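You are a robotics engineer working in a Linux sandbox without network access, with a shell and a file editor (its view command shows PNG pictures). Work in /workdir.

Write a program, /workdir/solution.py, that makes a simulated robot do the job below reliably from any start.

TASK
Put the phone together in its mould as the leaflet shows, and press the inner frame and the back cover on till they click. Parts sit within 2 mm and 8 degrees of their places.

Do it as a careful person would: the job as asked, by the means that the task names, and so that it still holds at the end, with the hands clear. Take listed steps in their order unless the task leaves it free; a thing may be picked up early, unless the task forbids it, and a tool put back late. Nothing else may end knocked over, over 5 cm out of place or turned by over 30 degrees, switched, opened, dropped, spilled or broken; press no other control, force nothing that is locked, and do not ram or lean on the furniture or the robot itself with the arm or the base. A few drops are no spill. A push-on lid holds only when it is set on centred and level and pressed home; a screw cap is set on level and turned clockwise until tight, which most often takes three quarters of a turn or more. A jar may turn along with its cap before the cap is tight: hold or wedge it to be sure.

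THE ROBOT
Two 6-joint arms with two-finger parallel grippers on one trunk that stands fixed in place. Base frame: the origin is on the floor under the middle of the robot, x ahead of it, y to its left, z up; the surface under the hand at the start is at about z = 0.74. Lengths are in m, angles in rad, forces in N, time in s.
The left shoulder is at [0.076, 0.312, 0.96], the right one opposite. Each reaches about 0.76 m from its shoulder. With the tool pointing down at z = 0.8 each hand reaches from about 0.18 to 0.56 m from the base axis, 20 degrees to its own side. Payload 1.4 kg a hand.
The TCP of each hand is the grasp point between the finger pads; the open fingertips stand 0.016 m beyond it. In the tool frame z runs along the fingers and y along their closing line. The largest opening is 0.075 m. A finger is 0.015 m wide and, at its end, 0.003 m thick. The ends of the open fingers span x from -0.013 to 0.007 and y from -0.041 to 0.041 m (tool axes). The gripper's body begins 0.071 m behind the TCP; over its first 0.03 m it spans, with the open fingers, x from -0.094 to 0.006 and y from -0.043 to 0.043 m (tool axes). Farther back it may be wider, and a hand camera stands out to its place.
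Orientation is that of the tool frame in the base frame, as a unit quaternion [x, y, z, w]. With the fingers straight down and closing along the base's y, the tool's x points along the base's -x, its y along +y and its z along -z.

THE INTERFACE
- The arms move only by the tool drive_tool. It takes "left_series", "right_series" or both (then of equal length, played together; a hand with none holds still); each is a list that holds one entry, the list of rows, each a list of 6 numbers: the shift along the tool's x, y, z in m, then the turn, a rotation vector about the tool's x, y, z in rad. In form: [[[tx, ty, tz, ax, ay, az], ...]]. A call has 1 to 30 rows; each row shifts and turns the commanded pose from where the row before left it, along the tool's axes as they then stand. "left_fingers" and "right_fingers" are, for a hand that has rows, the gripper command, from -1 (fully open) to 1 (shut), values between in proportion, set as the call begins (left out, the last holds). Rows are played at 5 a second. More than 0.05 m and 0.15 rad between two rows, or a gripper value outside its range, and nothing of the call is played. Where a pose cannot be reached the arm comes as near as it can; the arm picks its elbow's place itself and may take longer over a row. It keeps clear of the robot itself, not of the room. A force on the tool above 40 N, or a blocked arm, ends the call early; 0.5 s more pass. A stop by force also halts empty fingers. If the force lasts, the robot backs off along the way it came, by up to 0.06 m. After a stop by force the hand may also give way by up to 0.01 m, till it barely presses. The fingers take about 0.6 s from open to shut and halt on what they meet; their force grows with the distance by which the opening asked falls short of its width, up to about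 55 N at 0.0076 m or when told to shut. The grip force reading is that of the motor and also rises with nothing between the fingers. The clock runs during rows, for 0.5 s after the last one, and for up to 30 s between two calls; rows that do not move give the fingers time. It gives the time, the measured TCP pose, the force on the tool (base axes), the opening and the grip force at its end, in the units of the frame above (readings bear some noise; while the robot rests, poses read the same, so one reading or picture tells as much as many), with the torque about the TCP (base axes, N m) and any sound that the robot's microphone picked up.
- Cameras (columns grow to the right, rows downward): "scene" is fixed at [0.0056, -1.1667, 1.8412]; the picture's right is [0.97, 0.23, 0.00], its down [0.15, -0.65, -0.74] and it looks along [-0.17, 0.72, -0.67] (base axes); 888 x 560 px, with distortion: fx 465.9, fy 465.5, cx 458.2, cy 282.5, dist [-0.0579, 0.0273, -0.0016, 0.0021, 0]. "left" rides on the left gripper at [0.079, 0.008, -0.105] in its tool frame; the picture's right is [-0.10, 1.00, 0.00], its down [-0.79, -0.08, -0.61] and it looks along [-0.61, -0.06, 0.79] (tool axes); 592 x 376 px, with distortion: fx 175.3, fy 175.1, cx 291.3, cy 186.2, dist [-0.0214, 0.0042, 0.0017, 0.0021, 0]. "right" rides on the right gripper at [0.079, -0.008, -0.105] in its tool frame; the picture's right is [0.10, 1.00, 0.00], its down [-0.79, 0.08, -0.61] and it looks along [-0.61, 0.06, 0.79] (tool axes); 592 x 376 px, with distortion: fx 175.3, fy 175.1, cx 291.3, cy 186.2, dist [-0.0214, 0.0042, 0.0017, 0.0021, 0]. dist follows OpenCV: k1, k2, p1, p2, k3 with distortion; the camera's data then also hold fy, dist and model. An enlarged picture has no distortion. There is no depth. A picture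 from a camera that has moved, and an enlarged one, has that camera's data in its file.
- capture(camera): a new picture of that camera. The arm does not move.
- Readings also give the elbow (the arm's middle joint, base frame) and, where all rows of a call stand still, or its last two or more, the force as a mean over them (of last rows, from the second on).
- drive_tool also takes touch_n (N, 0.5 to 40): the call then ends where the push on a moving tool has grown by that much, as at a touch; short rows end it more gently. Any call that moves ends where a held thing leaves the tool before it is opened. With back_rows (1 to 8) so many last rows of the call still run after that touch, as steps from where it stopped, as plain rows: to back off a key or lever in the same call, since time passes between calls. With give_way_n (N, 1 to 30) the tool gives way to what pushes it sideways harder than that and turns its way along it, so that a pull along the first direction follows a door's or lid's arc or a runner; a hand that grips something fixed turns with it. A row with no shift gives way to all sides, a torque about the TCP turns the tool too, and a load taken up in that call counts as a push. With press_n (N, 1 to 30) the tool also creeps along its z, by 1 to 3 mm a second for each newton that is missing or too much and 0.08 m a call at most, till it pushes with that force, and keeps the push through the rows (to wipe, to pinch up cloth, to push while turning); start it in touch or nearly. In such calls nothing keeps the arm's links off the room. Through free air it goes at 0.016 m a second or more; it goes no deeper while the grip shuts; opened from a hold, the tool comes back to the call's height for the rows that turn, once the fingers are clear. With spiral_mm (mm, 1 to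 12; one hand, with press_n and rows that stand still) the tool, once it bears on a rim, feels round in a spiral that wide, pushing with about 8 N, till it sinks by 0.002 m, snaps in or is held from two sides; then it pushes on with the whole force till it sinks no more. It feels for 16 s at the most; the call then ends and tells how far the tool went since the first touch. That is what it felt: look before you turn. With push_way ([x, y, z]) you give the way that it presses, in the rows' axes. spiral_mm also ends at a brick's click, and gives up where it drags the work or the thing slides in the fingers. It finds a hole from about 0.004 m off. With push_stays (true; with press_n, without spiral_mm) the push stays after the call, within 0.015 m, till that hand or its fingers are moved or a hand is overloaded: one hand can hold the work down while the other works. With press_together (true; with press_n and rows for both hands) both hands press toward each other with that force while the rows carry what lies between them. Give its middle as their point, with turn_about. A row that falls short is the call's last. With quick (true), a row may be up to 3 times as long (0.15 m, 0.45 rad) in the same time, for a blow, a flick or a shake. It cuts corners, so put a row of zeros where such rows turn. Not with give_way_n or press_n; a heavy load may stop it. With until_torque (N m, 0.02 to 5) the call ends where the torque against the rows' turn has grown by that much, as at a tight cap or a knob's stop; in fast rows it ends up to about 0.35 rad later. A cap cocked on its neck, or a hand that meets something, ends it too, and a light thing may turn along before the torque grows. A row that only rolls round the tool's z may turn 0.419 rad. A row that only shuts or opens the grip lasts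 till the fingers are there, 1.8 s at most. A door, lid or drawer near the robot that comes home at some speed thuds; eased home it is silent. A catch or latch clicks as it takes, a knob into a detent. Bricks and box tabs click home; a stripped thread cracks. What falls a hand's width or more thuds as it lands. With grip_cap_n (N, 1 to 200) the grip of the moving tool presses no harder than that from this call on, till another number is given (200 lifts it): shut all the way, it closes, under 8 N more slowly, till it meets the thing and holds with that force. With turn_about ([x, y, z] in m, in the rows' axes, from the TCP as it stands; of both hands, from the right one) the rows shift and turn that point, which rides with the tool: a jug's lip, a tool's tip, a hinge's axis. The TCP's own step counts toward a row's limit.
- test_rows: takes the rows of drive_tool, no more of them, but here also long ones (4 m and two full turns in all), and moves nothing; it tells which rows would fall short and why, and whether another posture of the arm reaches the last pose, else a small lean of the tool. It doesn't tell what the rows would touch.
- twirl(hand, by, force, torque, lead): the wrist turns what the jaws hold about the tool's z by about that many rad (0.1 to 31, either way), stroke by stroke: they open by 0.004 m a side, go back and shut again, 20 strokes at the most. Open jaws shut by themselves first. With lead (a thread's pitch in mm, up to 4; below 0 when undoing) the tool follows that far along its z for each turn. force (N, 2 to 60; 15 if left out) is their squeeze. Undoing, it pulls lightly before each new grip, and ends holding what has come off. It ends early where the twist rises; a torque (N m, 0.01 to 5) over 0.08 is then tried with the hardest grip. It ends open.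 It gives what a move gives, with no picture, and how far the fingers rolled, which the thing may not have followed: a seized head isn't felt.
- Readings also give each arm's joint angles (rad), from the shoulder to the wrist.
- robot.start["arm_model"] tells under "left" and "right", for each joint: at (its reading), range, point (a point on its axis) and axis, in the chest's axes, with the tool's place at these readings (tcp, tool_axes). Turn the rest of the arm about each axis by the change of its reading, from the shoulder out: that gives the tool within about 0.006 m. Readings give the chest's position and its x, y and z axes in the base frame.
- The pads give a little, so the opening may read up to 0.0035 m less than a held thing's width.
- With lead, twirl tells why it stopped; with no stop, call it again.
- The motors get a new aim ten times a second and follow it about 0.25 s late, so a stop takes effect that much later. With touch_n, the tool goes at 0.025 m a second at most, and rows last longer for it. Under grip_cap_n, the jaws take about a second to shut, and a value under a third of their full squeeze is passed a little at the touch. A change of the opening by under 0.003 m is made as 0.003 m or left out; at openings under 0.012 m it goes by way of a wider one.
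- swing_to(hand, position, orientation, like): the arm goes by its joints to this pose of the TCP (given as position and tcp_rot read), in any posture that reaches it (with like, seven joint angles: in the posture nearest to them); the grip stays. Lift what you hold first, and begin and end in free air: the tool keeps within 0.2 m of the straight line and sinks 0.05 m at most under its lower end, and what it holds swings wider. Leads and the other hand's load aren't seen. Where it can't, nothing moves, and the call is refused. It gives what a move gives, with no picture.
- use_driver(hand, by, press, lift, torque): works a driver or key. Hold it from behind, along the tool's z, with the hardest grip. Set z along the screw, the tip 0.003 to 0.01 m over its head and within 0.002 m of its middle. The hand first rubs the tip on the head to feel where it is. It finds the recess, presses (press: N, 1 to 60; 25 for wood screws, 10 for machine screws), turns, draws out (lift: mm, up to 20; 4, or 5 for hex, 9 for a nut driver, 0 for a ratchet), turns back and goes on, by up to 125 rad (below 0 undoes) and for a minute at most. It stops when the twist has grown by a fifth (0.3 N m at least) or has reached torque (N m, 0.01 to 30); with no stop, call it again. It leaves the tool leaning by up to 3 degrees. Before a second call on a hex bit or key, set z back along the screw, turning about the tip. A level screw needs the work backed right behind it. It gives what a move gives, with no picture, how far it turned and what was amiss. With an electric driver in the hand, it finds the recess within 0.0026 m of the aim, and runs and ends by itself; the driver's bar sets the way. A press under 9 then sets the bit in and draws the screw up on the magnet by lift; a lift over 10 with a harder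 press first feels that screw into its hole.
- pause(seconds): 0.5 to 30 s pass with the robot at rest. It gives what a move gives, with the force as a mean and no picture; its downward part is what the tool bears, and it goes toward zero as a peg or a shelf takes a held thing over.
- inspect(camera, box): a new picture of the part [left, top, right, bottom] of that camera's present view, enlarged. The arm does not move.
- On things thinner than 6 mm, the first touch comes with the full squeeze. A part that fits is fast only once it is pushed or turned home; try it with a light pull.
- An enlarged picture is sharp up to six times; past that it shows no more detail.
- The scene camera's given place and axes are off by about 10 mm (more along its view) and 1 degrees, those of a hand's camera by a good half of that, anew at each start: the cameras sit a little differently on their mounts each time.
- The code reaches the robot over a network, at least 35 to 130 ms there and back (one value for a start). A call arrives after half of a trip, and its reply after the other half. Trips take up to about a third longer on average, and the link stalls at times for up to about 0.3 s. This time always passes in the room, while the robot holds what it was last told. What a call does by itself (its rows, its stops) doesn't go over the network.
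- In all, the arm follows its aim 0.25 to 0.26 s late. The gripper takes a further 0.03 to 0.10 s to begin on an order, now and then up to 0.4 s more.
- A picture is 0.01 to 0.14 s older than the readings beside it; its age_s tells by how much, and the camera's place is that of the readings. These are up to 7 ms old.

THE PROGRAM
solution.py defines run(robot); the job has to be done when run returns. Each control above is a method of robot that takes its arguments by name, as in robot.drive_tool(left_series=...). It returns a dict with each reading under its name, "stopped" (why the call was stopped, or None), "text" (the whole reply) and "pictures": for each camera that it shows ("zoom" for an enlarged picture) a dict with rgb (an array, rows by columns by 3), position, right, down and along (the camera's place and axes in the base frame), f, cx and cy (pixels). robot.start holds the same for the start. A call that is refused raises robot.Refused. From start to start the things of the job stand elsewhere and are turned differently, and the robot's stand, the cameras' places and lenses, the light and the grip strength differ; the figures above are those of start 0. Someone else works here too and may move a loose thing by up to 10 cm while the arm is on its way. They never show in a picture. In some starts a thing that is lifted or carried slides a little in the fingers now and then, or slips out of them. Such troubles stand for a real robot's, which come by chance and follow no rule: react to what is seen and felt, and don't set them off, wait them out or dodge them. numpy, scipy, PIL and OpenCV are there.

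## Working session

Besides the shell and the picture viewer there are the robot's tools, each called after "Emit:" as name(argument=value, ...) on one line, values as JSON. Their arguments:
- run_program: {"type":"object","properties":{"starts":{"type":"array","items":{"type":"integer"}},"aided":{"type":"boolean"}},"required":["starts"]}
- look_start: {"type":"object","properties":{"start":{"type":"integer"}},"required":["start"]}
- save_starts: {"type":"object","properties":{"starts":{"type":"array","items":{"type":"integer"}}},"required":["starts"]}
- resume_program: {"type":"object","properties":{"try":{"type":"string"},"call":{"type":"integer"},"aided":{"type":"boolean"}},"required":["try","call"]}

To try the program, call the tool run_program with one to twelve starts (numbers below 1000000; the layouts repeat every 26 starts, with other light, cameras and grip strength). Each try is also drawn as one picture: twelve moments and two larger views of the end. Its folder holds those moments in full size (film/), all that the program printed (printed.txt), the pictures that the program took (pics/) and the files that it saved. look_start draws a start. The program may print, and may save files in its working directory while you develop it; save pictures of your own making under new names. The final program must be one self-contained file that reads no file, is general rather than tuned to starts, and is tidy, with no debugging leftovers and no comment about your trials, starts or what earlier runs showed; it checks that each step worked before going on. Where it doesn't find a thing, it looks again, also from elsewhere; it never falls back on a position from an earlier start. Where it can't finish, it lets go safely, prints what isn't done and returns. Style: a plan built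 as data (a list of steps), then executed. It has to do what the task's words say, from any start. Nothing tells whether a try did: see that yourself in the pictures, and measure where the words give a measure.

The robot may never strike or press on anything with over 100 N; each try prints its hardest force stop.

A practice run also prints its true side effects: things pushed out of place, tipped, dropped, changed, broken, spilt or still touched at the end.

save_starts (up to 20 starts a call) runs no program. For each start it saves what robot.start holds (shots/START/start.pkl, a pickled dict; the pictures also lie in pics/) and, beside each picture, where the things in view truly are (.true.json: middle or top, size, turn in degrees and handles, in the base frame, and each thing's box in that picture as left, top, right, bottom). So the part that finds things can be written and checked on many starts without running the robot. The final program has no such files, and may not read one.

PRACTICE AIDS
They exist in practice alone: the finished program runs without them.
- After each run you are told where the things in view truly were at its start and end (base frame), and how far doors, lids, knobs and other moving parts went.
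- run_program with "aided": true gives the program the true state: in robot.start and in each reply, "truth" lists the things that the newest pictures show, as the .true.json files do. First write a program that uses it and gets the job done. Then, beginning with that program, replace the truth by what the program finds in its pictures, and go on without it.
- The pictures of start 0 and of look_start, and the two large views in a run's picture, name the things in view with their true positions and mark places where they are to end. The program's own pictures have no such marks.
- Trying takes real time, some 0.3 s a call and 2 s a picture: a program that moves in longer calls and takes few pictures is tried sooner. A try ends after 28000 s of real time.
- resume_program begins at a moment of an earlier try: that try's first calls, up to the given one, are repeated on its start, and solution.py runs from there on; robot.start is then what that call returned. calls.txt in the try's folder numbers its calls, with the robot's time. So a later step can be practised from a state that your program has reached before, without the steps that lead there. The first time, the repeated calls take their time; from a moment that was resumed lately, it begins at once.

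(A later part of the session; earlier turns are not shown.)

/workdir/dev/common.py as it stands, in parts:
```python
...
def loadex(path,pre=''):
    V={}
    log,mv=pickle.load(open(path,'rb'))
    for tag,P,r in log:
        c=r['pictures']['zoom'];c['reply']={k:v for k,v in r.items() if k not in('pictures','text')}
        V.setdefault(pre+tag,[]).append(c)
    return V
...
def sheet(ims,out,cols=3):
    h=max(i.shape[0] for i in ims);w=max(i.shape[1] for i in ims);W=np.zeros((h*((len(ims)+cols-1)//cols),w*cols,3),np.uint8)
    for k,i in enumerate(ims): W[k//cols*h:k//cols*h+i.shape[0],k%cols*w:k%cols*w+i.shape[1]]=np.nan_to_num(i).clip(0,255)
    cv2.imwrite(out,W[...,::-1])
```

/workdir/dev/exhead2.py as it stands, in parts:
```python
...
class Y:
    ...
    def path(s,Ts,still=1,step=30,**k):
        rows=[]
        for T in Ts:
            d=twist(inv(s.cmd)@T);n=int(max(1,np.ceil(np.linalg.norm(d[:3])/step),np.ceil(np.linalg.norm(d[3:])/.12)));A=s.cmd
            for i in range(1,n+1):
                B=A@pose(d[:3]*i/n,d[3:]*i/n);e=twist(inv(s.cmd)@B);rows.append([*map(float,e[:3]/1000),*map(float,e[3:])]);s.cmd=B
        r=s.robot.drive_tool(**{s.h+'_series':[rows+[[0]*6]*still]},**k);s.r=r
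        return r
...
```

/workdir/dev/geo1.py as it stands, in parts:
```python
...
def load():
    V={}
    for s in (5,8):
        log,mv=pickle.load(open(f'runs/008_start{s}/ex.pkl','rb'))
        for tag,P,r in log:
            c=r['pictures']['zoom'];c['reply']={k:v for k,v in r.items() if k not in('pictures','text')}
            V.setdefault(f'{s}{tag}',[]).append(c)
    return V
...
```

```bash
cd /workdir && cat src/20_models.py src/30_kin.py && cat dev/common.py dev/exhead2.py dev/f1.py dev/p3.py
```

```text
# ---------------------------------------------------------------- the phone

FLOOR, RIB_TOP, RIM_TOP, GUIDE_TOP, MAT, PEDESTAL = 2.0, 3.8, 4.5, 10.0, -10.0, -3.0
PLAY = 0.3

# Middle and size of the part that each pocket takes, and the sides on which its rib stands free.
POCKETS = {
    "logic board": (45, -11, 30, 39, "NE"), "charging board": (-59, 16.5, 24, 28, "S"),
    "large camera": (63.5, 21, 15, 15, "SW"), "small camera": (45, 21, 11, 11, "NSEW"),
    "earpiece": (67.5, -21, 8.5, 15, "N"), "selfie camera": (67.5, -3.5, 8, 8, "NS"),
    "motor": (-59, -4.7, 10, 10, "EW"), "loudspeaker": (-59, -21.5, 24, 19, "N"),
    "battery": (-8, 0, 70, 56, ""),
}
CORNERS = list(itertools.product((-1, 1), repeat=2))
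GUIDES = [solid for a, b in CORNERS for solid in (block(69 * a, 37.3 * b, 24.6, 6, 0, GUIDE_TOP),
                                                  block(78.3 * a, 28.8 * b, 6, 23, 0, GUIDE_TOP))]


def mould_edges():
    wall = [(0, 0), (0, GUIDE_TOP)]
    found = [rect(0, 0, 184, 102, [(-0.87, -0.2), (-0.1, -0.97)], WARM, trim=8, step=2.5)]
    for a, b in CORNERS:
        found += [line((58 * a, 40.3 * b), (79 * a, 40.3 * b), (0, b), wall, DARK, 2),
                  line((81.3 * a, 18.5 * b), (81.3 * a, 38 * b), (a, 0), wall, DARK, 2),
                  line((56.7 * a, 37.3 * b), (56.7 * a, 39.5 * b), (-a, 0), wall, DARK, 1),
                  line((78.3 * a, 17.4 * b), (80.5 * a, 17.4 * b), (0, -b), wall, DARK, 1)]
    return join(found)


def chassis_edges():
    found = [rect(-8, 16 * side, 60, 9, [(0, FLOOR + 0.05)], BRIGHT, step=2) for side in (-1, 1)]
    found.append(rect(0, 0, 150, 68, [(0, 0), (0, RIM_TOP - 0.8), (-0.7, RIM_TOP - 0.1)], DARK, trim=20, step=2.5))
    for x, y, w, h, free_sides in POCKETS.values():
        w, h, step = w + 2 * PLAY, h + 2 * PLAY, 1.2 + w / 40
        found.append(rect(x, y, w, h, [(0, FLOOR), (0, FLOOR + 1.3), (-0.6, RIB_TOP)], DARK, 1.2, step, hole=True))
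        if free_sides:
            found.append(rect(x, y, w, h, [(1, FLOOR), (1, RIB_TOP)], DARK, 0.5, step, free_sides))
    return join(found)


MOULD, CHASSIS = mould_edges(), chassis_edges()


# ---------------------------------------------------------------- kinematics

class Chain:
    """The six joints of an arm, as its readings describe them."""
    JOINTS = [0, 1, 3, 4, 5, 6]

    def __init__(self, start, side):
        model = start["arm_model"][side]
        chest = pose(1000 * np.array(start["chest position"]))
        self.zero = np.array(model["at"])[self.JOINTS]
        self.low, self.high = np.array(model["range"])[self.JOINTS].T
        self.points = carry(chest, 1000 * np.array(model["point"])[self.JOINTS])
        self.axes = unit(np.array(model["axis"])[self.JOINTS])
        self.tool = chest @ from_axes(model["tool_axes"], 1000 * np.array(model["tcp"]))

    def links(self, q):
        T, frames = np.eye(4), []
        for point, axis, angle in zip(self.points, self.axes, q - self.zero):
            step = pose(turn=axis * angle)
            step[:3, 3] = point - step[:3, :3] @ point
            T = T @ step
            frames.append(T)
        return np.array(frames)

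    def forward(self, q):
        return self.links(q)[-1] @ self.tool

    def with_slopes(self, q):
        """The tool's pose, and its shift and turn (base axes) for each joint."""
        frames = self.links(q)
        T = frames[-1] @ self.tool
        axes = np.einsum("nij,nj->ni", frames[:, :3, :3], self.axes)
        points = np.einsum("nij,nj->ni", frames[:, :3, :3], self.points) + frames[:, :3, 3]
        return T, np.r_[np.cross(axes, T[:3, 3] - points).T, axes.T]

    def guess(self, T):
        """A posture with the elbow up from which to solve for T."""
        out = T[:2, 3] - self.points[0, :2]
        bearing, way = np.arctan2(out[1], out[0]), np.sign(self.axes[0, 2])
        return np.array([bearing * way, 0.9, 1.2, 1.0, np.pi / 2, wrap(bearing - yaw_of(T) - np.pi) * way])

    def solve(self, goal, q=None):
        """Joint angles for a tool pose, or None if it is out of reach."""
        q = self.guess(goal) if q is None else np.array(q, float)
        weights = np.array([1, 1, 1, 200, 200, 200])
        for _ in range(25):
            T, slopes = self.with_slopes(q)
            turn = cv2.Rodrigues(goal[:3, :3] @ T[:3, :3].T)[0].ravel()
            miss = np.r_[goal[:3, 3] - T[:3, 3], turn] * weights
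            if np.abs(miss).max() < 0.005:
                return q
            slopes = slopes * weights[:, None]
            step = np.linalg.solve(slopes.T @ slopes + np.eye(6), slopes.T @ miss)
            q = q + step / max(1, np.abs(step).max() / 0.4)
        return None

    def room(self, q):
        """How far (rad) a posture is from the joints' ends and from a stretched elbow."""
        return -1.0 if q is None else min((q - self.low).min(), (self.high - q).min(), q[2] - 0.3)

import glob,pickle,sys,time
import numpy as np
np.set_printoptions(precision=2,suppress=True,linewidth=220)
def source(upto=99): return ''.join(open(f).read() for f in sorted(glob.glob('/workdir/src/*.py')) if int(f.split('/')[-1][:2])<=upto)
exec(compile(source(),'src','exec'),globals())
def read_cam(c): return from_axes([c['right'],c['down'],c['along']],1000*np.array(c['position']))
def loadex(path,pre=''):
    V={}
    log,mv=pickle.load(open(path,'rb'))
    for tag,P,r in log:
        c=r['pictures']['zoom'];c['reply']={k:v for k,v in r.items() if k not in('pictures','text')}
        V.setdefault(pre+tag,[]).append(c)
    return V
def draw(p,model,T,solids=(),col=(255,0,0),im=None,k=2):
    if im is None: im=cv2.resize(p.rgb.astype(np.uint8),None,fx=k,fy=k,interpolation=cv2.INTER_CUBIC)
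    P=carry(T,model.seen_from(inv(T)[:3,3]));P=P[~hidden(P,np.zeros(3),solids)&p.shows(P)]
    for u in p.project(P):
        cv2.circle(im,tuple(np.rint(((u+.5)*k-.5)*16).astype(int).tolist()),14,col,-1,cv2.LINE_AA,4)
    return im
def sheet(ims,out,cols=3):
    h=max(i.shape[0] for i in ims);w=max(i.shape[1] for i in ims);W=np.zeros((h*((len(ims)+cols-1)//cols),w*cols,3),np.uint8)
    for k,i in enumerate(ims): W[k//cols*h:k//cols*h+i.shape[0],k%cols*w:k%cols*w+i.shape[1]]=np.nan_to_num(i).clip(0,255)
    cv2.imwrite(out,W[...,::-1])

import pickle
np.set_printoptions(precision=2,suppress=True,linewidth=200)
def read_cam(c): return from_axes([c['right'],c['down'],c['along']],1000*np.array(c['position']))
def read_tool(r,h):
    T=pose(1000*np.array(r[h+'_position']));T[:3,:3]=Rotation.from_quat(r[h+'_tcp_rot']).as_matrix();return T
DOWN=pose(turn=(0,np.pi,0))
class Y:
    def __init__(s,robot,h):
        s.robot=robot;s.h=h;s.ch=Chain(robot.start,h);s.cmd=read_tool(robot.start,h);s.log=[];s.pic=robot.start['pictures'][h]
        s.mount=inv(s.cmd)@read_cam(s.pic)
    def path(s,Ts,still=1,step=30,**k):
        rows=[]
        for T in Ts:
            d=twist(inv(s.cmd)@T);n=int(max(1,np.ceil(np.linalg.norm(d[:3])/step),np.ceil(np.linalg.norm(d[3:])/.12)));A=s.cmd
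            for i in range(1,n+1):
                B=A@pose(d[:3]*i/n,d[3:]*i/n);e=twist(inv(s.cmd)@B);rows.append([*map(float,e[:3]/1000),*map(float,e[3:])]);s.cmd=B
        r=s.robot.drive_tool(**{s.h+'_series':[rows+[[0]*6]*still]},**k);s.r=r
        return r
    def zoom(s,P,z):
        c=s.pic;d=carry(inv(read_tool(s.r,s.h)@s.mount),P)
        u=c['cx']+c['f']*d[0]/d[2];v=c['cy']+c['f']*d[1]/d[2]
        w,hh=296/z,188/z;u=np.clip(u,w,592-w);v=np.clip(v,hh,376-hh)
        return s.robot.inspect(camera=s.h,box=[int(u-w),int(v-hh),int(u+w),int(v+hh)])['pictures']['zoom']
from refine import *
V={**loadex('runs/008_start5/ex.pkl','5'),**loadex('runs/008_start8/ex.pkl','8')}
def mount(side):
    s=1 if side=='r' else -1
    return from_axes([[0.0967*s,0.9953,0.0005*s],[-0.7871,0.0768*s,-0.6121],[-0.6092,0.0588*s,0.7908]],(79,-7.4*s,-104.75))
def make(p,w):
    out=[]
    for s in(-1,1):
        Y=lambda t:s*(w/2+t+p['gap']+p.get('g%d'%w,0))
        of0=(p['xf0'],Y(p['t0']),16);of1=(p['xf1'],Y(p['t1']),p['z1']);of2=(p['xf2'],Y(p['t2']),-30)
        out+=[ridge(of0,of1,np.array([0,s,0.]),20),ridge(of1,of2,np.array([0,s,0.]),20)]
        out+=[ridge((p['xf0'],Y(0),16),of0,np.array([.5,0,1.]),4)]
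        if w>50:
            b0=(p['xb0'],Y(0),16);b1=(p['xb1'],Y(0),-10)
            out+=[ridge((p['xf0'],Y(0),16),b0,np.array([0,-s,0.]),10),ridge(b0,b1,np.array([0,-s,0.]),20)]
    return join(out)
W=[75,75,75,56,56,38,38,23,23,10,10,0,0,75,75,75]
p0=dict(xf0=5,xf1=5,xf2=5,t0=2.2,t1=5.5,z1=-2,t2=15,xb0=-6,xb1=-30,gap=0,g0=-.8,g38=0,g56=0,g23=0)
groups=[]
for t in('5Fr','5Fl','8Fr','8Fl'):
    T=inv(mount(t[2]));pics=[Picture(c) for c in V[t]]
    # coarse: brute force shift in camera frame
    best=(-1,None)
    for dz in(-6,-3,0,3,6):
      for dx in np.arange(-8,8.1,1):
        for dy in np.arange(-8,8.1,1):
            Tt=pose((dx,dy,dz))@T;sc=0
            for k in(0,11):
                m=make(p0,W[k]);P=m.corners[:,0];pic=pics[k]
                a=pic.sample(pic.project(carry(Tt,P+.8*m.normals))).mean(-1);b=pic.sample(pic.project(carry(Tt,P-.8*m.normals))).mean(-1);sc+=np.clip((a-b)/(a+b),-.3,.3).sum()
            if sc>best[0]: best=(sc,Tt,(dx,dy,dz))
    print(t,best[0],best[2])
    groups.append(dict(T=best[1],prior=T,doubt=[5,5,5,.008,.008,.008],views=[([pics[k]],W[k],[]) for k in range(13)]))
p=refine(make,p0,dict(xf0=.01,xb1=5,xf2=5,t2=5),groups,(2,1.5,1.5,1,1,.6,.4,.4))
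for g in groups: print(twist(inv(g['prior'])@g['T'])*[1,1,1,57,57,57])
g=groups[3];sheet([draw(g['views'][k][0][0],make(p,W[k]),g['T'],k=1.5) for k in(0,1,2,12)],'pics/fing.png',2)
pickle.dump([g['T'] for g in groups],open('dev/fingT.pkl','wb'))
from refine import *
from p1 import V,P,TR,VIEWS
def R(x,y,w,h,sec,cue,trim=.8,n=10,sides='NSEW',hole=False):
    out=[]
    for side in sides:
        nn=np.array({"N": (0, 1), "S": (0, -1), "E": (1, 0), "W": (-1, 0)}[side], float)
        mid=np.array([x,y])+nn*(w/2,h/2);half=np.abs(nn[::-1])*(w/2-trim,h/2-trim)
        out.append(edges(np.linspace(mid-half,mid+half,n),np.tile(-nn if hole else nn,(n,1)),sec,cue))
    return join(out)
def B(p,k,z,cue,trim=.8,n=10,sides='NSEW',hole=False):
    x0,x1,y0,y1=(p[k+c] for c in 'wesn');return R((x0+x1)/2,(y0+y1)/2,x1-x0,y1-y0,z,cue,trim,n,sides,hole)
def box(k,*v): return dict(zip((k+c for c in 'wesn'),v))
M={}
M['green logic board']=(lambda p,a:R(0,0,30+p['d'],39+p['d'],[(0,0),(0,p['t'])],WARM,2,20)+B(p,'a',[(0,p['z'])],ANY)+B(p,'b',[(0,p['z'])],ANY)+B(p,'g',[(0,p['zg'])],WARM,.5,4,'NSE')+B(p,'h',[(0,p['zg'])],WARM,.5,4,'NSE'),
  dict(d=0,t=1.2,z=3.8,zg=2,**box('a',-2.6,13.1,4.9,16.5),**box('b',-2.6,13.1,-16.8,1.6),**box('g',-13.5,-11.3,7.7,14.7),**box('h',-13.5,-11.3,-4.2,2.8)))
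M['yellow charging board']=(lambda p,a:R(0,0,24+p['d'],28+p['d'],[(0,0),(0,p['t'])],WARM,2,20)+B(p,'a',[(0,p['t']),(0,p['z'])],DARK,sides='NSE')+B(p,'b',[(0,p['t']+.8),(0,p['z']-.8)],ANY,1.5,sides='NSE'),
  dict(d=0,t=1.2,z=3.8,**box('a',-11.9,-.8,5.2,11),**box('b',-12,-5,-12.5,-4.2)))
def cam(w,H):
    return (lambda p,a:R(0,0,w+p['d'],w+p['d'],[(0,p['t'])],ANY,.8,14)+disc(0,0,p['D'],[(0,p['t']),(0,H)],DARK,32)+R(0,0,w+p['d'],w+p['d'],[(0,p['t']),(0,.1)],WARM,.8,14),dict(d=0,t=H-1,D=w*.76))
M['large rear camera']=cam(15,5.5);M['small rear camera']=cam(11,5);M['tiny selfie camera']=cam(8,4)
def spk(w,h,a,b): return (lambda p,_:R(0,0,w+p['d'],h+p['d'],[(0,.4),(0,3.6)],DARK,1.2,14)+R(p['x'],p['y'],p['a'],p['b'],[(0,p['z'])],BRIGHT,1.3,14),dict(d=0,x=0,y=0,a=a,b=b,z=4))
M['earpiece']=spk(8.5,15,5.5,11);M['loudspeaker']=spk(24,19,15,13.4)
M['vibration motor']=(lambda p,a:disc(0,0,p['D'],[(0,p['z'])],RED,32)+disc(0,0,10+p['d'],[(0,p['t'])],WARM,32),dict(D=7.6,z=4,d=0,t=3.6))
M['slim battery']=(lambda p,a:R(-2,0,66+p['d'],55.6+p['d'],[(0,.3),(0,3.7)],DARK,2,25,'NSW')+B(p,'a',[(0,p['z'])],BRIGHT)+R(p['sx'],9,p['sw'],36,[(0,4)],WARM,0,20,'W')+R(33,0,4,56,[(0,0),(0,4)],WARM,2,25,'E'),dict(d=0,z=4,sx=33,sw=4,**box('a',-5.3,25,-22.5,-13.4)))
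M['dark blue inner frame']=(lambda p,a:R(0,0,150+p['d'],68+p['d'],[(0,p['b']),(0,p['t'])],DARK,9,30)+B(p,'a',[(0,p['z'])],BRIGHT)+join(R(x+p['gx'],y+p['gy'],p['gw'],p['gh'],[(0,p['z'])],WARM,.5,2) for x in(-68,-50,67.5) for y in(-6,-26))+R(-8+p['wx'],0,p['ww'],64,[(0,p['z']),(0,p['z']-p['th'])],DARK,7,20,'EW',True)+R(-8,0,74,p['wh'],[(0,p['b']),(0,p['t'])],DARK,7,20,'NS',True),
  dict(d=0,b=.5,t=3.3,z=3.8,gx=0,gy=0,gw=3,gh=2.2,wx=0,ww=74,wh=64,th=.8,**box('a',34.5,58.5,-24.5,1.5)))
M['orange back cover']=(lambda p,a:R(0,0,150+p['d'],68+p['d'],[(0,0),(0,p['t'])],WARM,9,30)+B(p,'a',[(0,p['t']),(0,p['z'])],ANY,4.5)+disc(45,21,p['D1'],[(0,p['z'])],BRIGHT)+disc(63.5,21,p['D2'],[(0,p['z'])],BRIGHT),dict(d=0,t=1.5,z=3,D1=9,D2=12,**box('a',34,72,10,31)))
ims=[]
for n,(make,p0) in M.items():
    if len(sys.argv)>1 and not any(a in n for a in sys.argv[1:]): continue
    groups=[]
    for s in '58':
        for tag in VIEWS[n]:
            t=s+tag;pics=[Picture(c) for c in V[t]];T=P[t]@TR[s][n][0];pics=[p for p in pics if p.f>330 and p.shows(T[:3,3][None],-80)[0] or (p.f>330 and TR[s][n][1][0]>100)]
            m=make(p0,0);T1=search(pics,m,T,[],3,0,.3);f=fit(pics,m,T1,[],[2,2,1,.005,.005,.05],(1,.6))
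            groups.append(dict(T=f.T,doubt=[2,2,.5 if tag==VIEWS[n][0] else 2,.004,.004,.05],views=[(pics,0,[])]))
    print(n);p=refine(make,p0,dict(d=.3),groups,(.9,.7,.5,.4,.3,.3))
    for g in groups[::3]:
        m=make(p,0);Pm=carry(g['T'],m.seen_from(inv(g['T'])[:3,3]));pic=max(g['views'][0][0],key=lambda q:q.shows(Pm).sum()*q.f);uv=pic.project(Pm[pic.shows(Pm)]);lo=np.maximum(uv.min(0)-12,0);hi=uv.max(0)+12;k=380/(hi-lo).max()
        im=draw(pic,m,g['T'],k=k);ims.append(im[int(lo[1]*k):int(hi[1]*k),int(lo[0]*k):int(hi[0]*k)])
sheet(ims,'pics/parts_a.png',5)
```

View /workdir/start0/pics/000_scene.png

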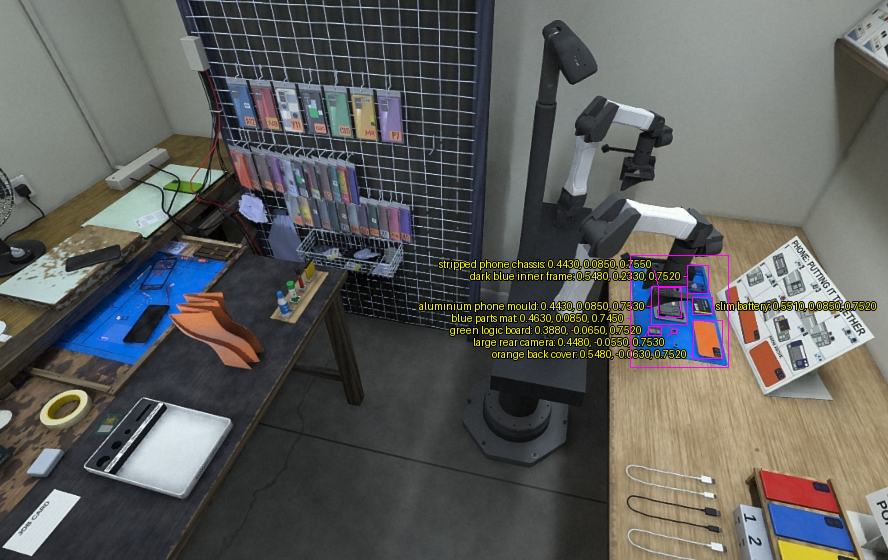

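View /workdir/pics/parts_a.png

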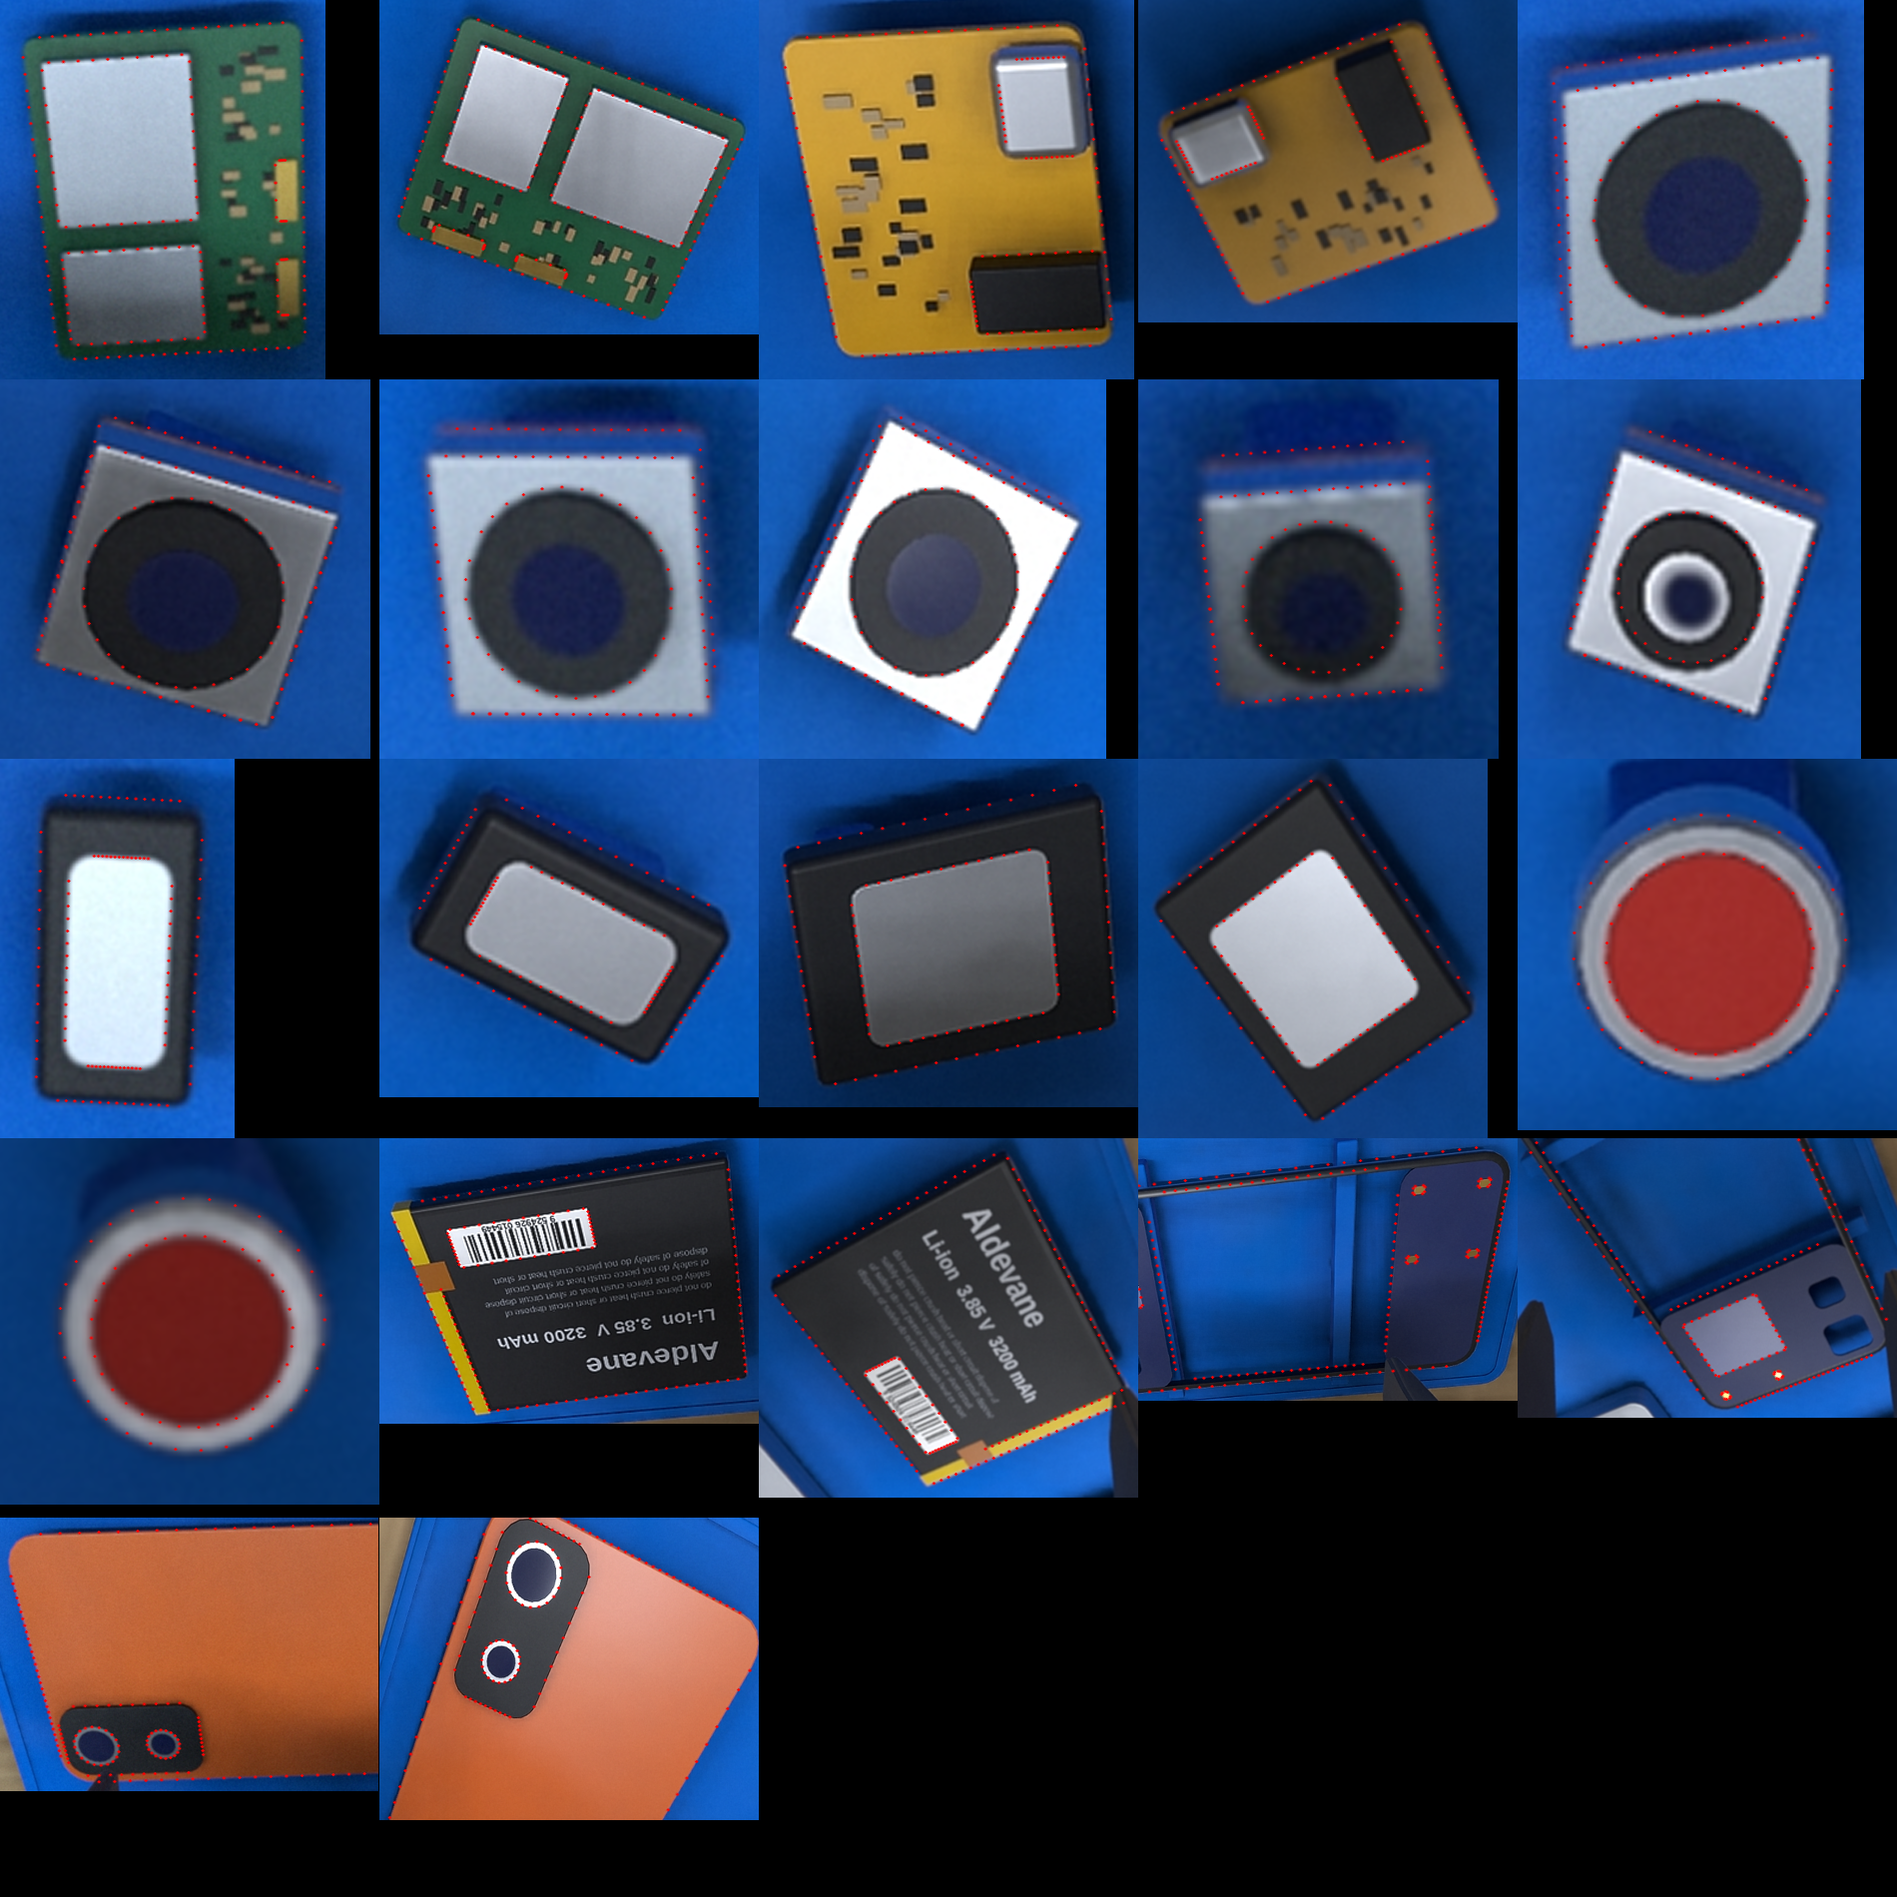

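```bash
cd /workdir && ls pics shots/5 shots/5/pics runs/008_start5 && cat dev/p1.py dev/refine.py dev/t2.py dev/reach.py && python3 -c "
import json
d=json.load(open('shots/5/pics/000_right.true.json'))
print(json.dumps(d)[:3000])
"
```

```text
pics:
fing.png
parts_a.png
parts_b.png
parts_c.png
stair.png

runs/008_start5:
calls.txt
ex.pkl
film
film.png
pics
printed.txt
solution.py

shots/5:
pics
start.pkl

shots/5/pics:
000_left.json
000_left.png
000_left.true.json
000_right.json
000_right.png
000_right.true.json
000_scene.json
000_scene.png
000_scene.true.json
from common import *
import json
V={**loadex('runs/008_start5/ex.pkl','5'),**loadex('runs/008_start8/ex.pkl','8')}
P=pickle.load(open('dev/poses4.pkl','rb'))
W=flat(393,-15,753,-np.pi/2)
def truth(s):
    out={}
    for f in glob.glob(f'shots/{s}/pics/*.true.json'):
        for t in json.load(open(f))['things']:
            out[t['name']]=(inv(W)@flat(*(1000*np.array(t['centre'][:2])),750,t['yaw']*DEG),1000*np.array(t['size']))
    return out
TR={s:truth(s) for s in '58'}
VIEWS={'green logic board':('r10','r6'),'yellow charging board':('l21','l17'),'large rear camera':('r12','r8'),'small rear camera':('r12','r8'),'tiny selfie camera':('r11','r7'),'earpiece':('r11','r7'),'loudspeaker':('l21','l17'),'vibration motor':('l22','l18'),'slim battery':('l24','l20'),'dark blue inner frame':('l23','l19'),'orange back cover':('r13','r9')}
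def tv(tag,T,half,z,scale):
    im=top_view([Picture(c) for c in V[tag]],P[tag]@T,(-half[0],-half[1],half[0],half[1]),z,scale);return np.ascontiguousarray(np.nan_to_num(im)[::-1]).astype(np.uint8)
if __name__=='__main__':
    ims=[]
    for n in list(VIEWS)[:8]:
        for s,k in (('5',0),('8',0),('5',1),('8',1)):
            T,size=TR[s][n];h=max(size[:2])/2+7
            im=tv(s+VIEWS[n][k],T,(h,h),size[2],190/h);cv2.putText(im,f'{n[:14]} {h:.1f}',(2,12),0,.45,(255,255,0));ims.append(im)
    sheet(ims[:16],'pics/parts_a.png',4);sheet(ims[16:],'pics/parts_b.png',4)
from common import *
def refine(make,p0,sig,groups,reaches,verbose=True):
    """groups: dict(T,doubt,views=[(pics,arg,solids)]); make(p,arg)->Edges with constant count"""
    names=list(p0);p=np.array([p0[k] for k in names],float);pp=p.copy();sg=np.array([sig.get(k,2.0) for k in names]);n=len(p)
    for g in groups: g.setdefault('prior',g['T'].copy())
    mk=lambda p,a:make(dict(zip(names,p)),a)
    for reach in reaches:
        A=[];b=[];sc=[];own=[]
        for gi,g in enumerate(groups):
            T=g['T'];eye=inv(T)[:3,3]
            for pics,arg,solids in g['views']:
                m=mk(p,arg);P=m.seen_from(eye);free=~hidden(carry(T,P),np.zeros(3),solids)
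                dP=np.array([(mk(p+1e-3*e,arg).seen_from(eye)-P)/1e-3 for e in np.eye(n)])[:,free].clip(-100,100)
                for pic in pics:
                    pr=Probe(pic,P[free],m[free],T,reach)
                    if not len(pr.points): continue
                    off,ok=pr.matches();S=pr.slopes(T);J=np.zeros((len(off),n+6*len(groups)))
                    J[:,:n]=np.einsum('pnc,nc->np',dP[:,pr.index],S[:,:3]);J[:,n+6*gi:n+6*gi+6]=S
                    A.append(J[ok]);b.append(off[ok]);sc.append(pr.scale[ok]);own.append(ok)
        A=np.concatenate(A);b=np.concatenate(b);sc=np.concatenate(sc)
        K=1/np.r_[sg,np.concatenate([g['doubt'] for g in groups])]**2
        st=np.r_[p-pp,np.concatenate([twist(inv(g['prior'])@g['T']) for g in groups])];x=np.zeros(len(K))
        for w in (reach,reach/2,reach/3,reach/4):
            W=1/(1+((b-A@x)/np.maximum(w*sc,.5))**2)**2/np.hypot(.3,.05*sc)**2
            N=A.T@(A*W[:,None])+np.diag(K);x=np.linalg.solve(N,A.T@(W*b)-K*st)
        p+=x[:n]
        for gi,g in enumerate(groups): g['T']=g['T']@pose(x[n+6*gi:n+6*gi+3],x[n+6*gi+3:n+6*gi+6])
    sd=np.sqrt(np.diag(np.linalg.inv(N)))
    if verbose: print(' '.join(f'{k}={v:.2f}({s*100:.0f})' for k,v,s in zip(names,p,sd)),'| med miss mm %.3f'%np.median(abs(b-A@x)/sc),'clear %.2f'%np.concatenate(own).mean())
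    return dict(zip(names,p))
from common import *
from scipy.optimize import least_squares
V={**loadex('runs/008_start5/ex.pkl','5'),**loadex('runs/008_start8/ex.pkl','8')}
TM=flat(393,-15,753,-np.pi/2)
P=pickle.load(open('dev/poses3.pkl','rb'))
good='5r1 5r2 5r3 5r4 5r5 5l14 5l15 5l16 8r1 8r2 8r3 8r4 8r5 8l14 8l15 8l16 5r11 5r12 5r13 5l18 5l20 5l21 5l22 5l23 5l24 8r8 8l20 8l24'.split()
def read_tool(r,h):
    T=pose(1000*np.array(r[h+'_position']));T[:3,:3]=Rotation.from_quat(r[h+'_tcp_rot']).as_matrix();return T
out={}
for s in '58':
  st=pickle.load(open(f'shots/{s}/start.pkl','rb'))
  for h in('right','left'):
    ch=Chain(st,h);tags=[t for t in V if t[:2]==s+h[0]]
    D={};mount=inv(ch.tool)@read_cam(st['pictures'][h]);print(np.round(mount,4).tolist())
    for t in tags:
        c=V[t][0];Tt=read_cam(c)@inv(mount);q=ch.solve(Tt);D[t]=(q,read_cam(c),Tt)
    def pred(x,t):
        q,Tc,_=D[t];T,J=ch.with_slopes(q);lever=J[2]/400
        d=x[:6].copy();d[1:5]+=x[12:16]*lever[1:5]
        return ch.forward(q+d)@inv(T)@Tc@pose(x[6:9],x[9:12])
    sig=np.r_[[.02]*5,.08,[4]*3,[.01]*3,[.02]*4,[10,10,3,.02]]
    G=lambda x:TM@flat(*x[16:20])
    for it in range(3):
        use=[t for t in tags if t in good]
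        def res(x): return np.concatenate([twist(P[t]@inv(G(x))@pred(x,t))*[2,2,2,400,400,400] for t in use]+[x/sig])
        x=least_squares(res,np.zeros(20),x_scale=sig,loss='soft_l1').x
        for t in tags:
            pics=[Picture(c) for c in V[t]];T=inv(pred(x,t))@G(x)
            T=search(pics,MOULD,T,[],4,0,1.0)
            f=fit(pics,MOULD,T,[],[3,3,3,.01,.01,.01],(2,1))
            f=fit(pics,MOULD+CHASSIS,f.T,[],[30,30,20,.05,.05,.2],(0.8,.5,.4));P[t]=f.T
            if f.share>0.6 and t not in good: good.append(t)
            if it==2: print(t,round(f.share,2),twist(P[t]@inv(G(x))@pred(x,t))*[1,1,1,57,57,57],D[t][0])
    print(x[:6]*57,x[6:9],x[9:12]*57,x[12:16]*57,x[16:])
    out[s+h[0]]=x
pickle.dump(P,open('dev/poses4.pkl','wb'))
import sys;sys.path.insert(0,'dev')
from kin import *
d=pickle.load(open('shots/0/start.pkl','rb'))
D=Rot.from_quat([0,1,0,0])
A={h:Arm(d['arm_model'][h]) for h in('left','right')}
L=[(0.393,-0.065,-90),(0.393,-0.015,-90),(0.443,-0.065,-90),(0.443,-0.015,-90),(0.443,0.035,-90),(0.443,0.085,-90),(0.443,0.135,-90),(0.493,-0.015,-90),(0.493,0.035,-90),(0.493,0.085,-90),(0.493,0.135,-90),(0.43,0.338,-45)]
P=dict(logic=((150,-55),(45,-11)),chg=((-140,-55),(-59,16.5)),big=((140,5),(63.5,21)),small=((200,5),(45,21)),ear=((205,-80),(67.5,-21)),selfie=((205,-40),(67.5,-3.5)),mot=((-140,5),(-59,-4.7)),spk=((-200,-55),(-59,-21.5)),bat=((0,108),(-8,0)),frame=((-148,105),(0,0)),cover=((148,105),(0,0)))
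def margin(a,p,R):
    sh=a.pt[0];az=np.arctan2(p[1]-sh[1],p[0]-sh[0]);sg=a.ax[0][2]
    q0=np.array([az*sg,0.9,1.2,1.0,1.57,0.])
    yaw=np.arctan2(-R[1,0],-R[0,0]);q0[5]=((az-yaw+np.pi)%(2*np.pi)-np.pi)*sg
    q,e,m=a.ik(p,R,q0)
    if e>1e-4:return -1
    m[2]=q[2]-0.24   # stretched elbow
    return m.min()
for x,y,yaw in L:
    RM=Rot.from_rotvec([0,0,np.radians(yaw)]);print('mould',x,y,yaw)
    for n,(a,b) in P.items():
        out=[]
        for h in A:
            for g in (0,90,180,270):
                if n in('frame','cover') and g in(90,270):continue
                best=None
                for tilt in (0,5,-5,10,-10,15,-15,20,-20,25,-25,30,-30,35,-35,40,-40):
                    R=(RM*Rot.from_rotvec([0,0,np.radians(g)])*D*Rot.from_rotvec([0,-np.radians(tilt),0])).as_matrix()
                    ok=True
                    for q,z in ((a,0.752),(a,0.772),(b,0.775)):
                        p=np.array([x,y,z])+RM.apply([*q,0])/1000-R[:,2]*0.016
                        if margin(A[h],p,R)<0.08: ok=False;break
                    if ok: best=tilt;break
                if best is not None: out.append(f"{h[0].upper()}{g}:{best}")
        print('  ',n,' '.join(out))
{"time_s": 0.0, "things": [{"name": "green logic board", "centre": [0.338, -0.165, 0.752], "size": [0.03, 0.039, 0.004], "yaw": -87.0, "tilt": 0, "foot_top_z": [0.75, 0.754], "box": [291, 94, 310, 120]}, {"name": "yellow charging board", "centre": [0.338, 0.125, 0.752], "size": [0.024, 0.028, 0.004], "yaw": -94.0, "tilt": 0, "foot_top_z": [0.75, 0.754], "box": [455, 94, 479, 112]}, {"name": "large rear camera", "centre": [0.398, -0.155, 0.753], "size": [0.015, 0.015, 0.006], "yaw": -84.0, "tilt": 0, "foot_top_z": [0.75, 0.755], "box": [301, 136, 311, 145]}, {"name": "small rear camera", "centre": [0.398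, -0.215, 0.753], "size": [0.011, 0.011, 0.005], "yaw": -92.0, "tilt": 0, "foot_top_z": [0.75, 0.755], "box": [271, 139, 277, 144]}, {"name": "tiny selfie camera", "centre": [0.353, -0.22, 0.752], "size": [0.008, 0.008, 0.004], "yaw": -87.0, "tilt": 0, "foot_top_z": [0.75, 0.754], "box": [267, 115, 272, 120]}, {"name": "earpiece", "centre": [0.313, -0.22, 0.752], "size": [0.008, 0.015, 0.004], "yaw": -94.0, "tilt": 0, "foot_top_z": [0.75, 0.754], "box": [265, 87, 270, 97]}, {"name": "loudspeaker", "centre": [0.338, 0.185, 0.752], "size": [0.024, 0.019, 0.004], "yaw": -84.0, "tilt": 0, "foot_top_z": [0.75, 0.754], "box": [489, 96, 510, 110]}, {"name": "vibration motor", "centre": [0.398, 0.125, 0.752], "size": [0.01, 0.01, 0.004], "yaw": -92.0, "tilt": 0, "foot_top_z": [0.75, 0.754], "box": [446, 134, 452, 139]}, {"name": "slim battery", "centre": [0.501, -0.015, 0.752], "size": [0.07, 0.056, 0.004], "yaw": -87.0, "tilt": 0, "foot_top_z": [0.75, 0.754], "box": [349, 170, 385, 193]}, {"name": "dark blue inner frame", "centre": [0.498, 0.133, 0.752], "size": [0.15, 0.068, 0.004], "yaw": -90.0, "tilt": 0, "foot_top_z": [0.75, 0.754], "box": [393, 164, 469, 191]}, {"name": "orange back cover", "centre": [0.498, -0.163, 0.752], "size": [0.15, 0.068, 0.003], "yaw": -90.0, "tilt": 0, "foot_top_z": [0.75, 0.753], "box": [266, 169, 336, 195]}, {"name": "stripped phone chassis", "centre": [0.393, -0.015, 0.755], "size": [0.15, 0.068, 0.005], "yaw": -90.0, "tilt": 0, "foot_top_z": [0.753, 0.758], "box": [339, 116, 426, 155]}, {"name": "aluminium phone mould", "centre": [0.393, -0.015, 0.753], "size": [0.184, 0.102, 0.02], "yaw": -90.0, "tilt": 0, "foot_top_z": [0.743, 0.763], "box": [328, 105, 438, 162]}, {"name": "blue parts mat", "centre": [0.413, -0.015, 0.745], "size": [0.48, 0.27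, 0.01], "yaw": -90.0, "tilt": 0, "foot_top_z": [0.74, 0.75], "box": [243, 59, 542, 199]}, {"name": "phone leaflet", "centre": [0.673, 0.044, 0.873], "size": [0.42, 0.193, 0.265], "yaw": -91.0, "tilt": 0, "foot_top_z": [0.74, 1.005], "box": [298, 200, 520, 355]}]}
```

```bash
cd /workdir && python3 -c "
import pickle,numpy as np
for s in range(26):
    d=pickle.load(open(f'shots/{s}/start.pkl','rb'))
    print(s,d['left_position'],d['right_position'],end=' | ' if s%2==0 else '\n')
print({k:v for k,v in d.items() if k not in('pictures','text','arm_model')})
print({k:v for k,v in d['pictures']['left'].items() if k!='rgb'})
print(d['arm_model']['right'])
"
python3 - <<'E'
import sys;sys.path.insert(0,'/workdir/dev')
import os;os.chdir('/workdir')
from common import *
V={**loadex('runs/008_start5/ex.pkl','5'),**loadex('runs/008_start8/ex.pkl','8')}
print({k:[int(c['f']/175.3+.5) for c in v] for k,v in V.items() if k[0]=='5'})
sheet([V[t][0]['rgb'] for t in('5r1','5r3','5r11','8l21')],'pics/a.png',2)
E
```

```text
0 [0.2538, 0.4727, 0.9643] [0.301, -0.1445, 0.9659] | 1 [0.2744, 0.4485, 1.0083] [0.345, -0.1942, 0.9664]
2 [0.3341, 0.2146, 0.9867] [0.2599, -0.0892, 1.0036] | 3 [0.2709, 0.2891, 0.9645] [0.3154, -0.3481, 0.9637]
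4 [0.268, 0.0498, 0.9664] [0.3424, -0.3044, 0.9877] | 5 [0.2874, 0.4204, 0.9648] [0.3466, -0.19, 0.9658]
6 [0.344, 0.1984, 0.9658] [0.2675, -0.4548, 0.9645] | 7 [0.3359, 0.2091, 0.9656] [0.284, -0.4301, 1.0104]
8 [0.2868, 0.4212, 0.9633] [0.3305, -0.216, 0.9957] | 9 [0.2857, 0.4305, 0.9641] [0.3396, -0.2022, 0.966]
10 [0.2744, 0.4507, 0.9643] [0.2997, -0.1476, 0.966] | 11 [0.3174, 0.111, 0.9666] [0.302, -0.1434, 0.9663]
12 [0.2937, 0.4426, 0.9651] [0.3148, -0.3479, 0.9613] | 13 [0.3151, 0.1055, 0.9665] [0.3428, -0.1983, 0.9664]
14 [0.2843, 0.4303, 0.9948] [0.3135, -0.2404, 0.9652] | 15 [0.2711, 0.452, 0.9906] [0.2528, -0.4735, 1.0239]
16 [0.2849, 0.4299, 0.9918] [0.3453, -0.1927, 0.966] | 17 [0.3193, 0.0994, 0.9669] [0.3372, -0.2552, 0.9657]
18 [0.3324, 0.2172, 0.9657] [0.2805, -0.432, 0.9628] | 19 [0.2385, 0.4897, 0.9988] [0.3172, -0.1029, 0.9868]
20 [0.3205, 0.0917, 0.967] [0.2517, -0.4756, 0.9633] | 21 [0.2565, 0.474, 0.9849] [0.2966, -0.1468, 0.9662]
22 [0.2861, 0.4264, 0.9638] [0.2767, -0.1865, 1.0123] | 23 [0.1589, 0.5375, 0.9639] [0.2736, 0.0201, 0.9661]
24 [0.2962, 0.4014, 0.9622] [0.3105, -0.244, 1.0051] | 25 [0.2969, 0.4024, 0.9638] [0.3147, -0.2383, 0.9927]
{'stopped': None, 'time_s': 0.0, 'left_position': [0.2969, 0.4024, 0.9638], 'left_tcp_rot': [-0.003, 1.0, 0.009, -0.008], 'left_force': [0.6, -0.2, 0.2], 'left_moment': [-0.01, 0.02, 0.02], 'left_grip_width': 0.075, 'left_gripper_force': 0.1, 'left_joint angles': [-0.337, 0.113, 0.0, 1.773, 1.264, 1.595, -0.332], 'left_elbow': [0.1071, 0.316, 1.2219], 'right_position': [0.3147, -0.2383, 0.9927], 'right_tcp_rot': [0.001, 1.0, 0.005, 0.003], 'right_force': [0.5, 0.3, 0.2], 'right_moment': [0.01, 0.0, 0.04], 'right_grip_width': 0.075, 'right_gripper_force': 0.1, 'right_joint angles': [0.199, 0.119, 0.0, 1.648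, 1.367, 1.562, 0.201], 'right_elbow': [0.1099, -0.29, 1.2221], 'chest position': [-0.0, -0.0001, 0.9599], 'chest axes': [[1.0, 0.0, 0.0], [0.0, 1.0, 0.0], [0.0, 0.0, 1.0]]}
{'position': array([0.2199, 0.4082, 1.0707]), 'right': array([0.0928, 0.9955, 0.0175]), 'down': array([ 0.7964, -0.0848,  0.5988]), 'along': array([ 0.5976, -0.0417, -0.8007]), 'f': 175.3, 'cx': 291.3, 'cy': 186.2, 'fy': 175.1, 'dist': array([-0.0214,  0.0042,  0.0017,  0.0021,  0.    ]), 'model': 'radial', 'age_s': 0.115}
{'at': [0.19879, 0.11781, 0.0, 1.64846, 1.36607, 1.56207, 0.20054], 'range': [[-2.58309, 3.01942], [-1.53589, 2.05949], [0.0, 0.0], [0.03491, 3.05433], [-1.53589, 1.53589], [0.03491, 3.10669], [-2.05949, 2.05949]], 'point': [[0.06, -0.3, -0.0409], [0.0796, -0.296, 0.0], [0.0796, -0.296, 0.0], [0.11, -0.2899, 0.2622], [0.3571, -0.2401, 0.2734], [0.3964, -0.2322, 0.1998], [0.358, -0.2396, 0.1641]], 'axis': [[0.0, 0.0, 1.0], [-0.1976, 0.9803, 0.0], [0.0, 0.0, 0.0], [-0.1976, 0.9803, 0.0], [-0.1976, 0.9803, 0.0], [-0.9802, -0.1976, -0.0092], [0.0073, 0.0103, -0.9999]], 'slides': [False, False, False, False, False, False, False], 'tcp': [0.315, -0.2382, 0.0328], 'tool_axes': [[-1.0, 0.0017, -0.0073], [0.0016, 0.9999, 0.0104], [0.0073, 0.0103, -0.9999]]}
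{'5r1': [2, 4, 4], '5r2': [2, 4, 4], '5r3': [2, 4, 4], '5r4': [2, 4, 4], '5r5': [2, 4, 4], '5r6': [5, 2, 2], '5r7': [6, 6, 2], '5r8': [6, 6, 2], '5r9': [2, 5, 2], '5r10': [5, 2, 2], '5r11': [6, 6, 2], '5r12': [6, 6, 2], '5r13': [2, 5, 2], '5Fr': [3, 6, 6, 3, 6, 3, 6, 3, 6, 3, 6, 3, 6, 3, 6, 6], '5l14': [2, 4, 4], '5l15': [2, 4, 4], '5l16': [2, 4, 4], '5l17': [6, 6, 2], '5l18': [6, 2], '5l19': [2, 4, 4, 2], '5l20': [4, 2], '5l21': [6, 6, 2], '5l22': [6, 2], '5l23': [2, 4, 4, 2], '5l24': [4, 2], '5Fl': [3, 6, 6, 3, 6, 3, 6, 3, 6, 3, 6, 3, 6, 3, 6, 6]}
```

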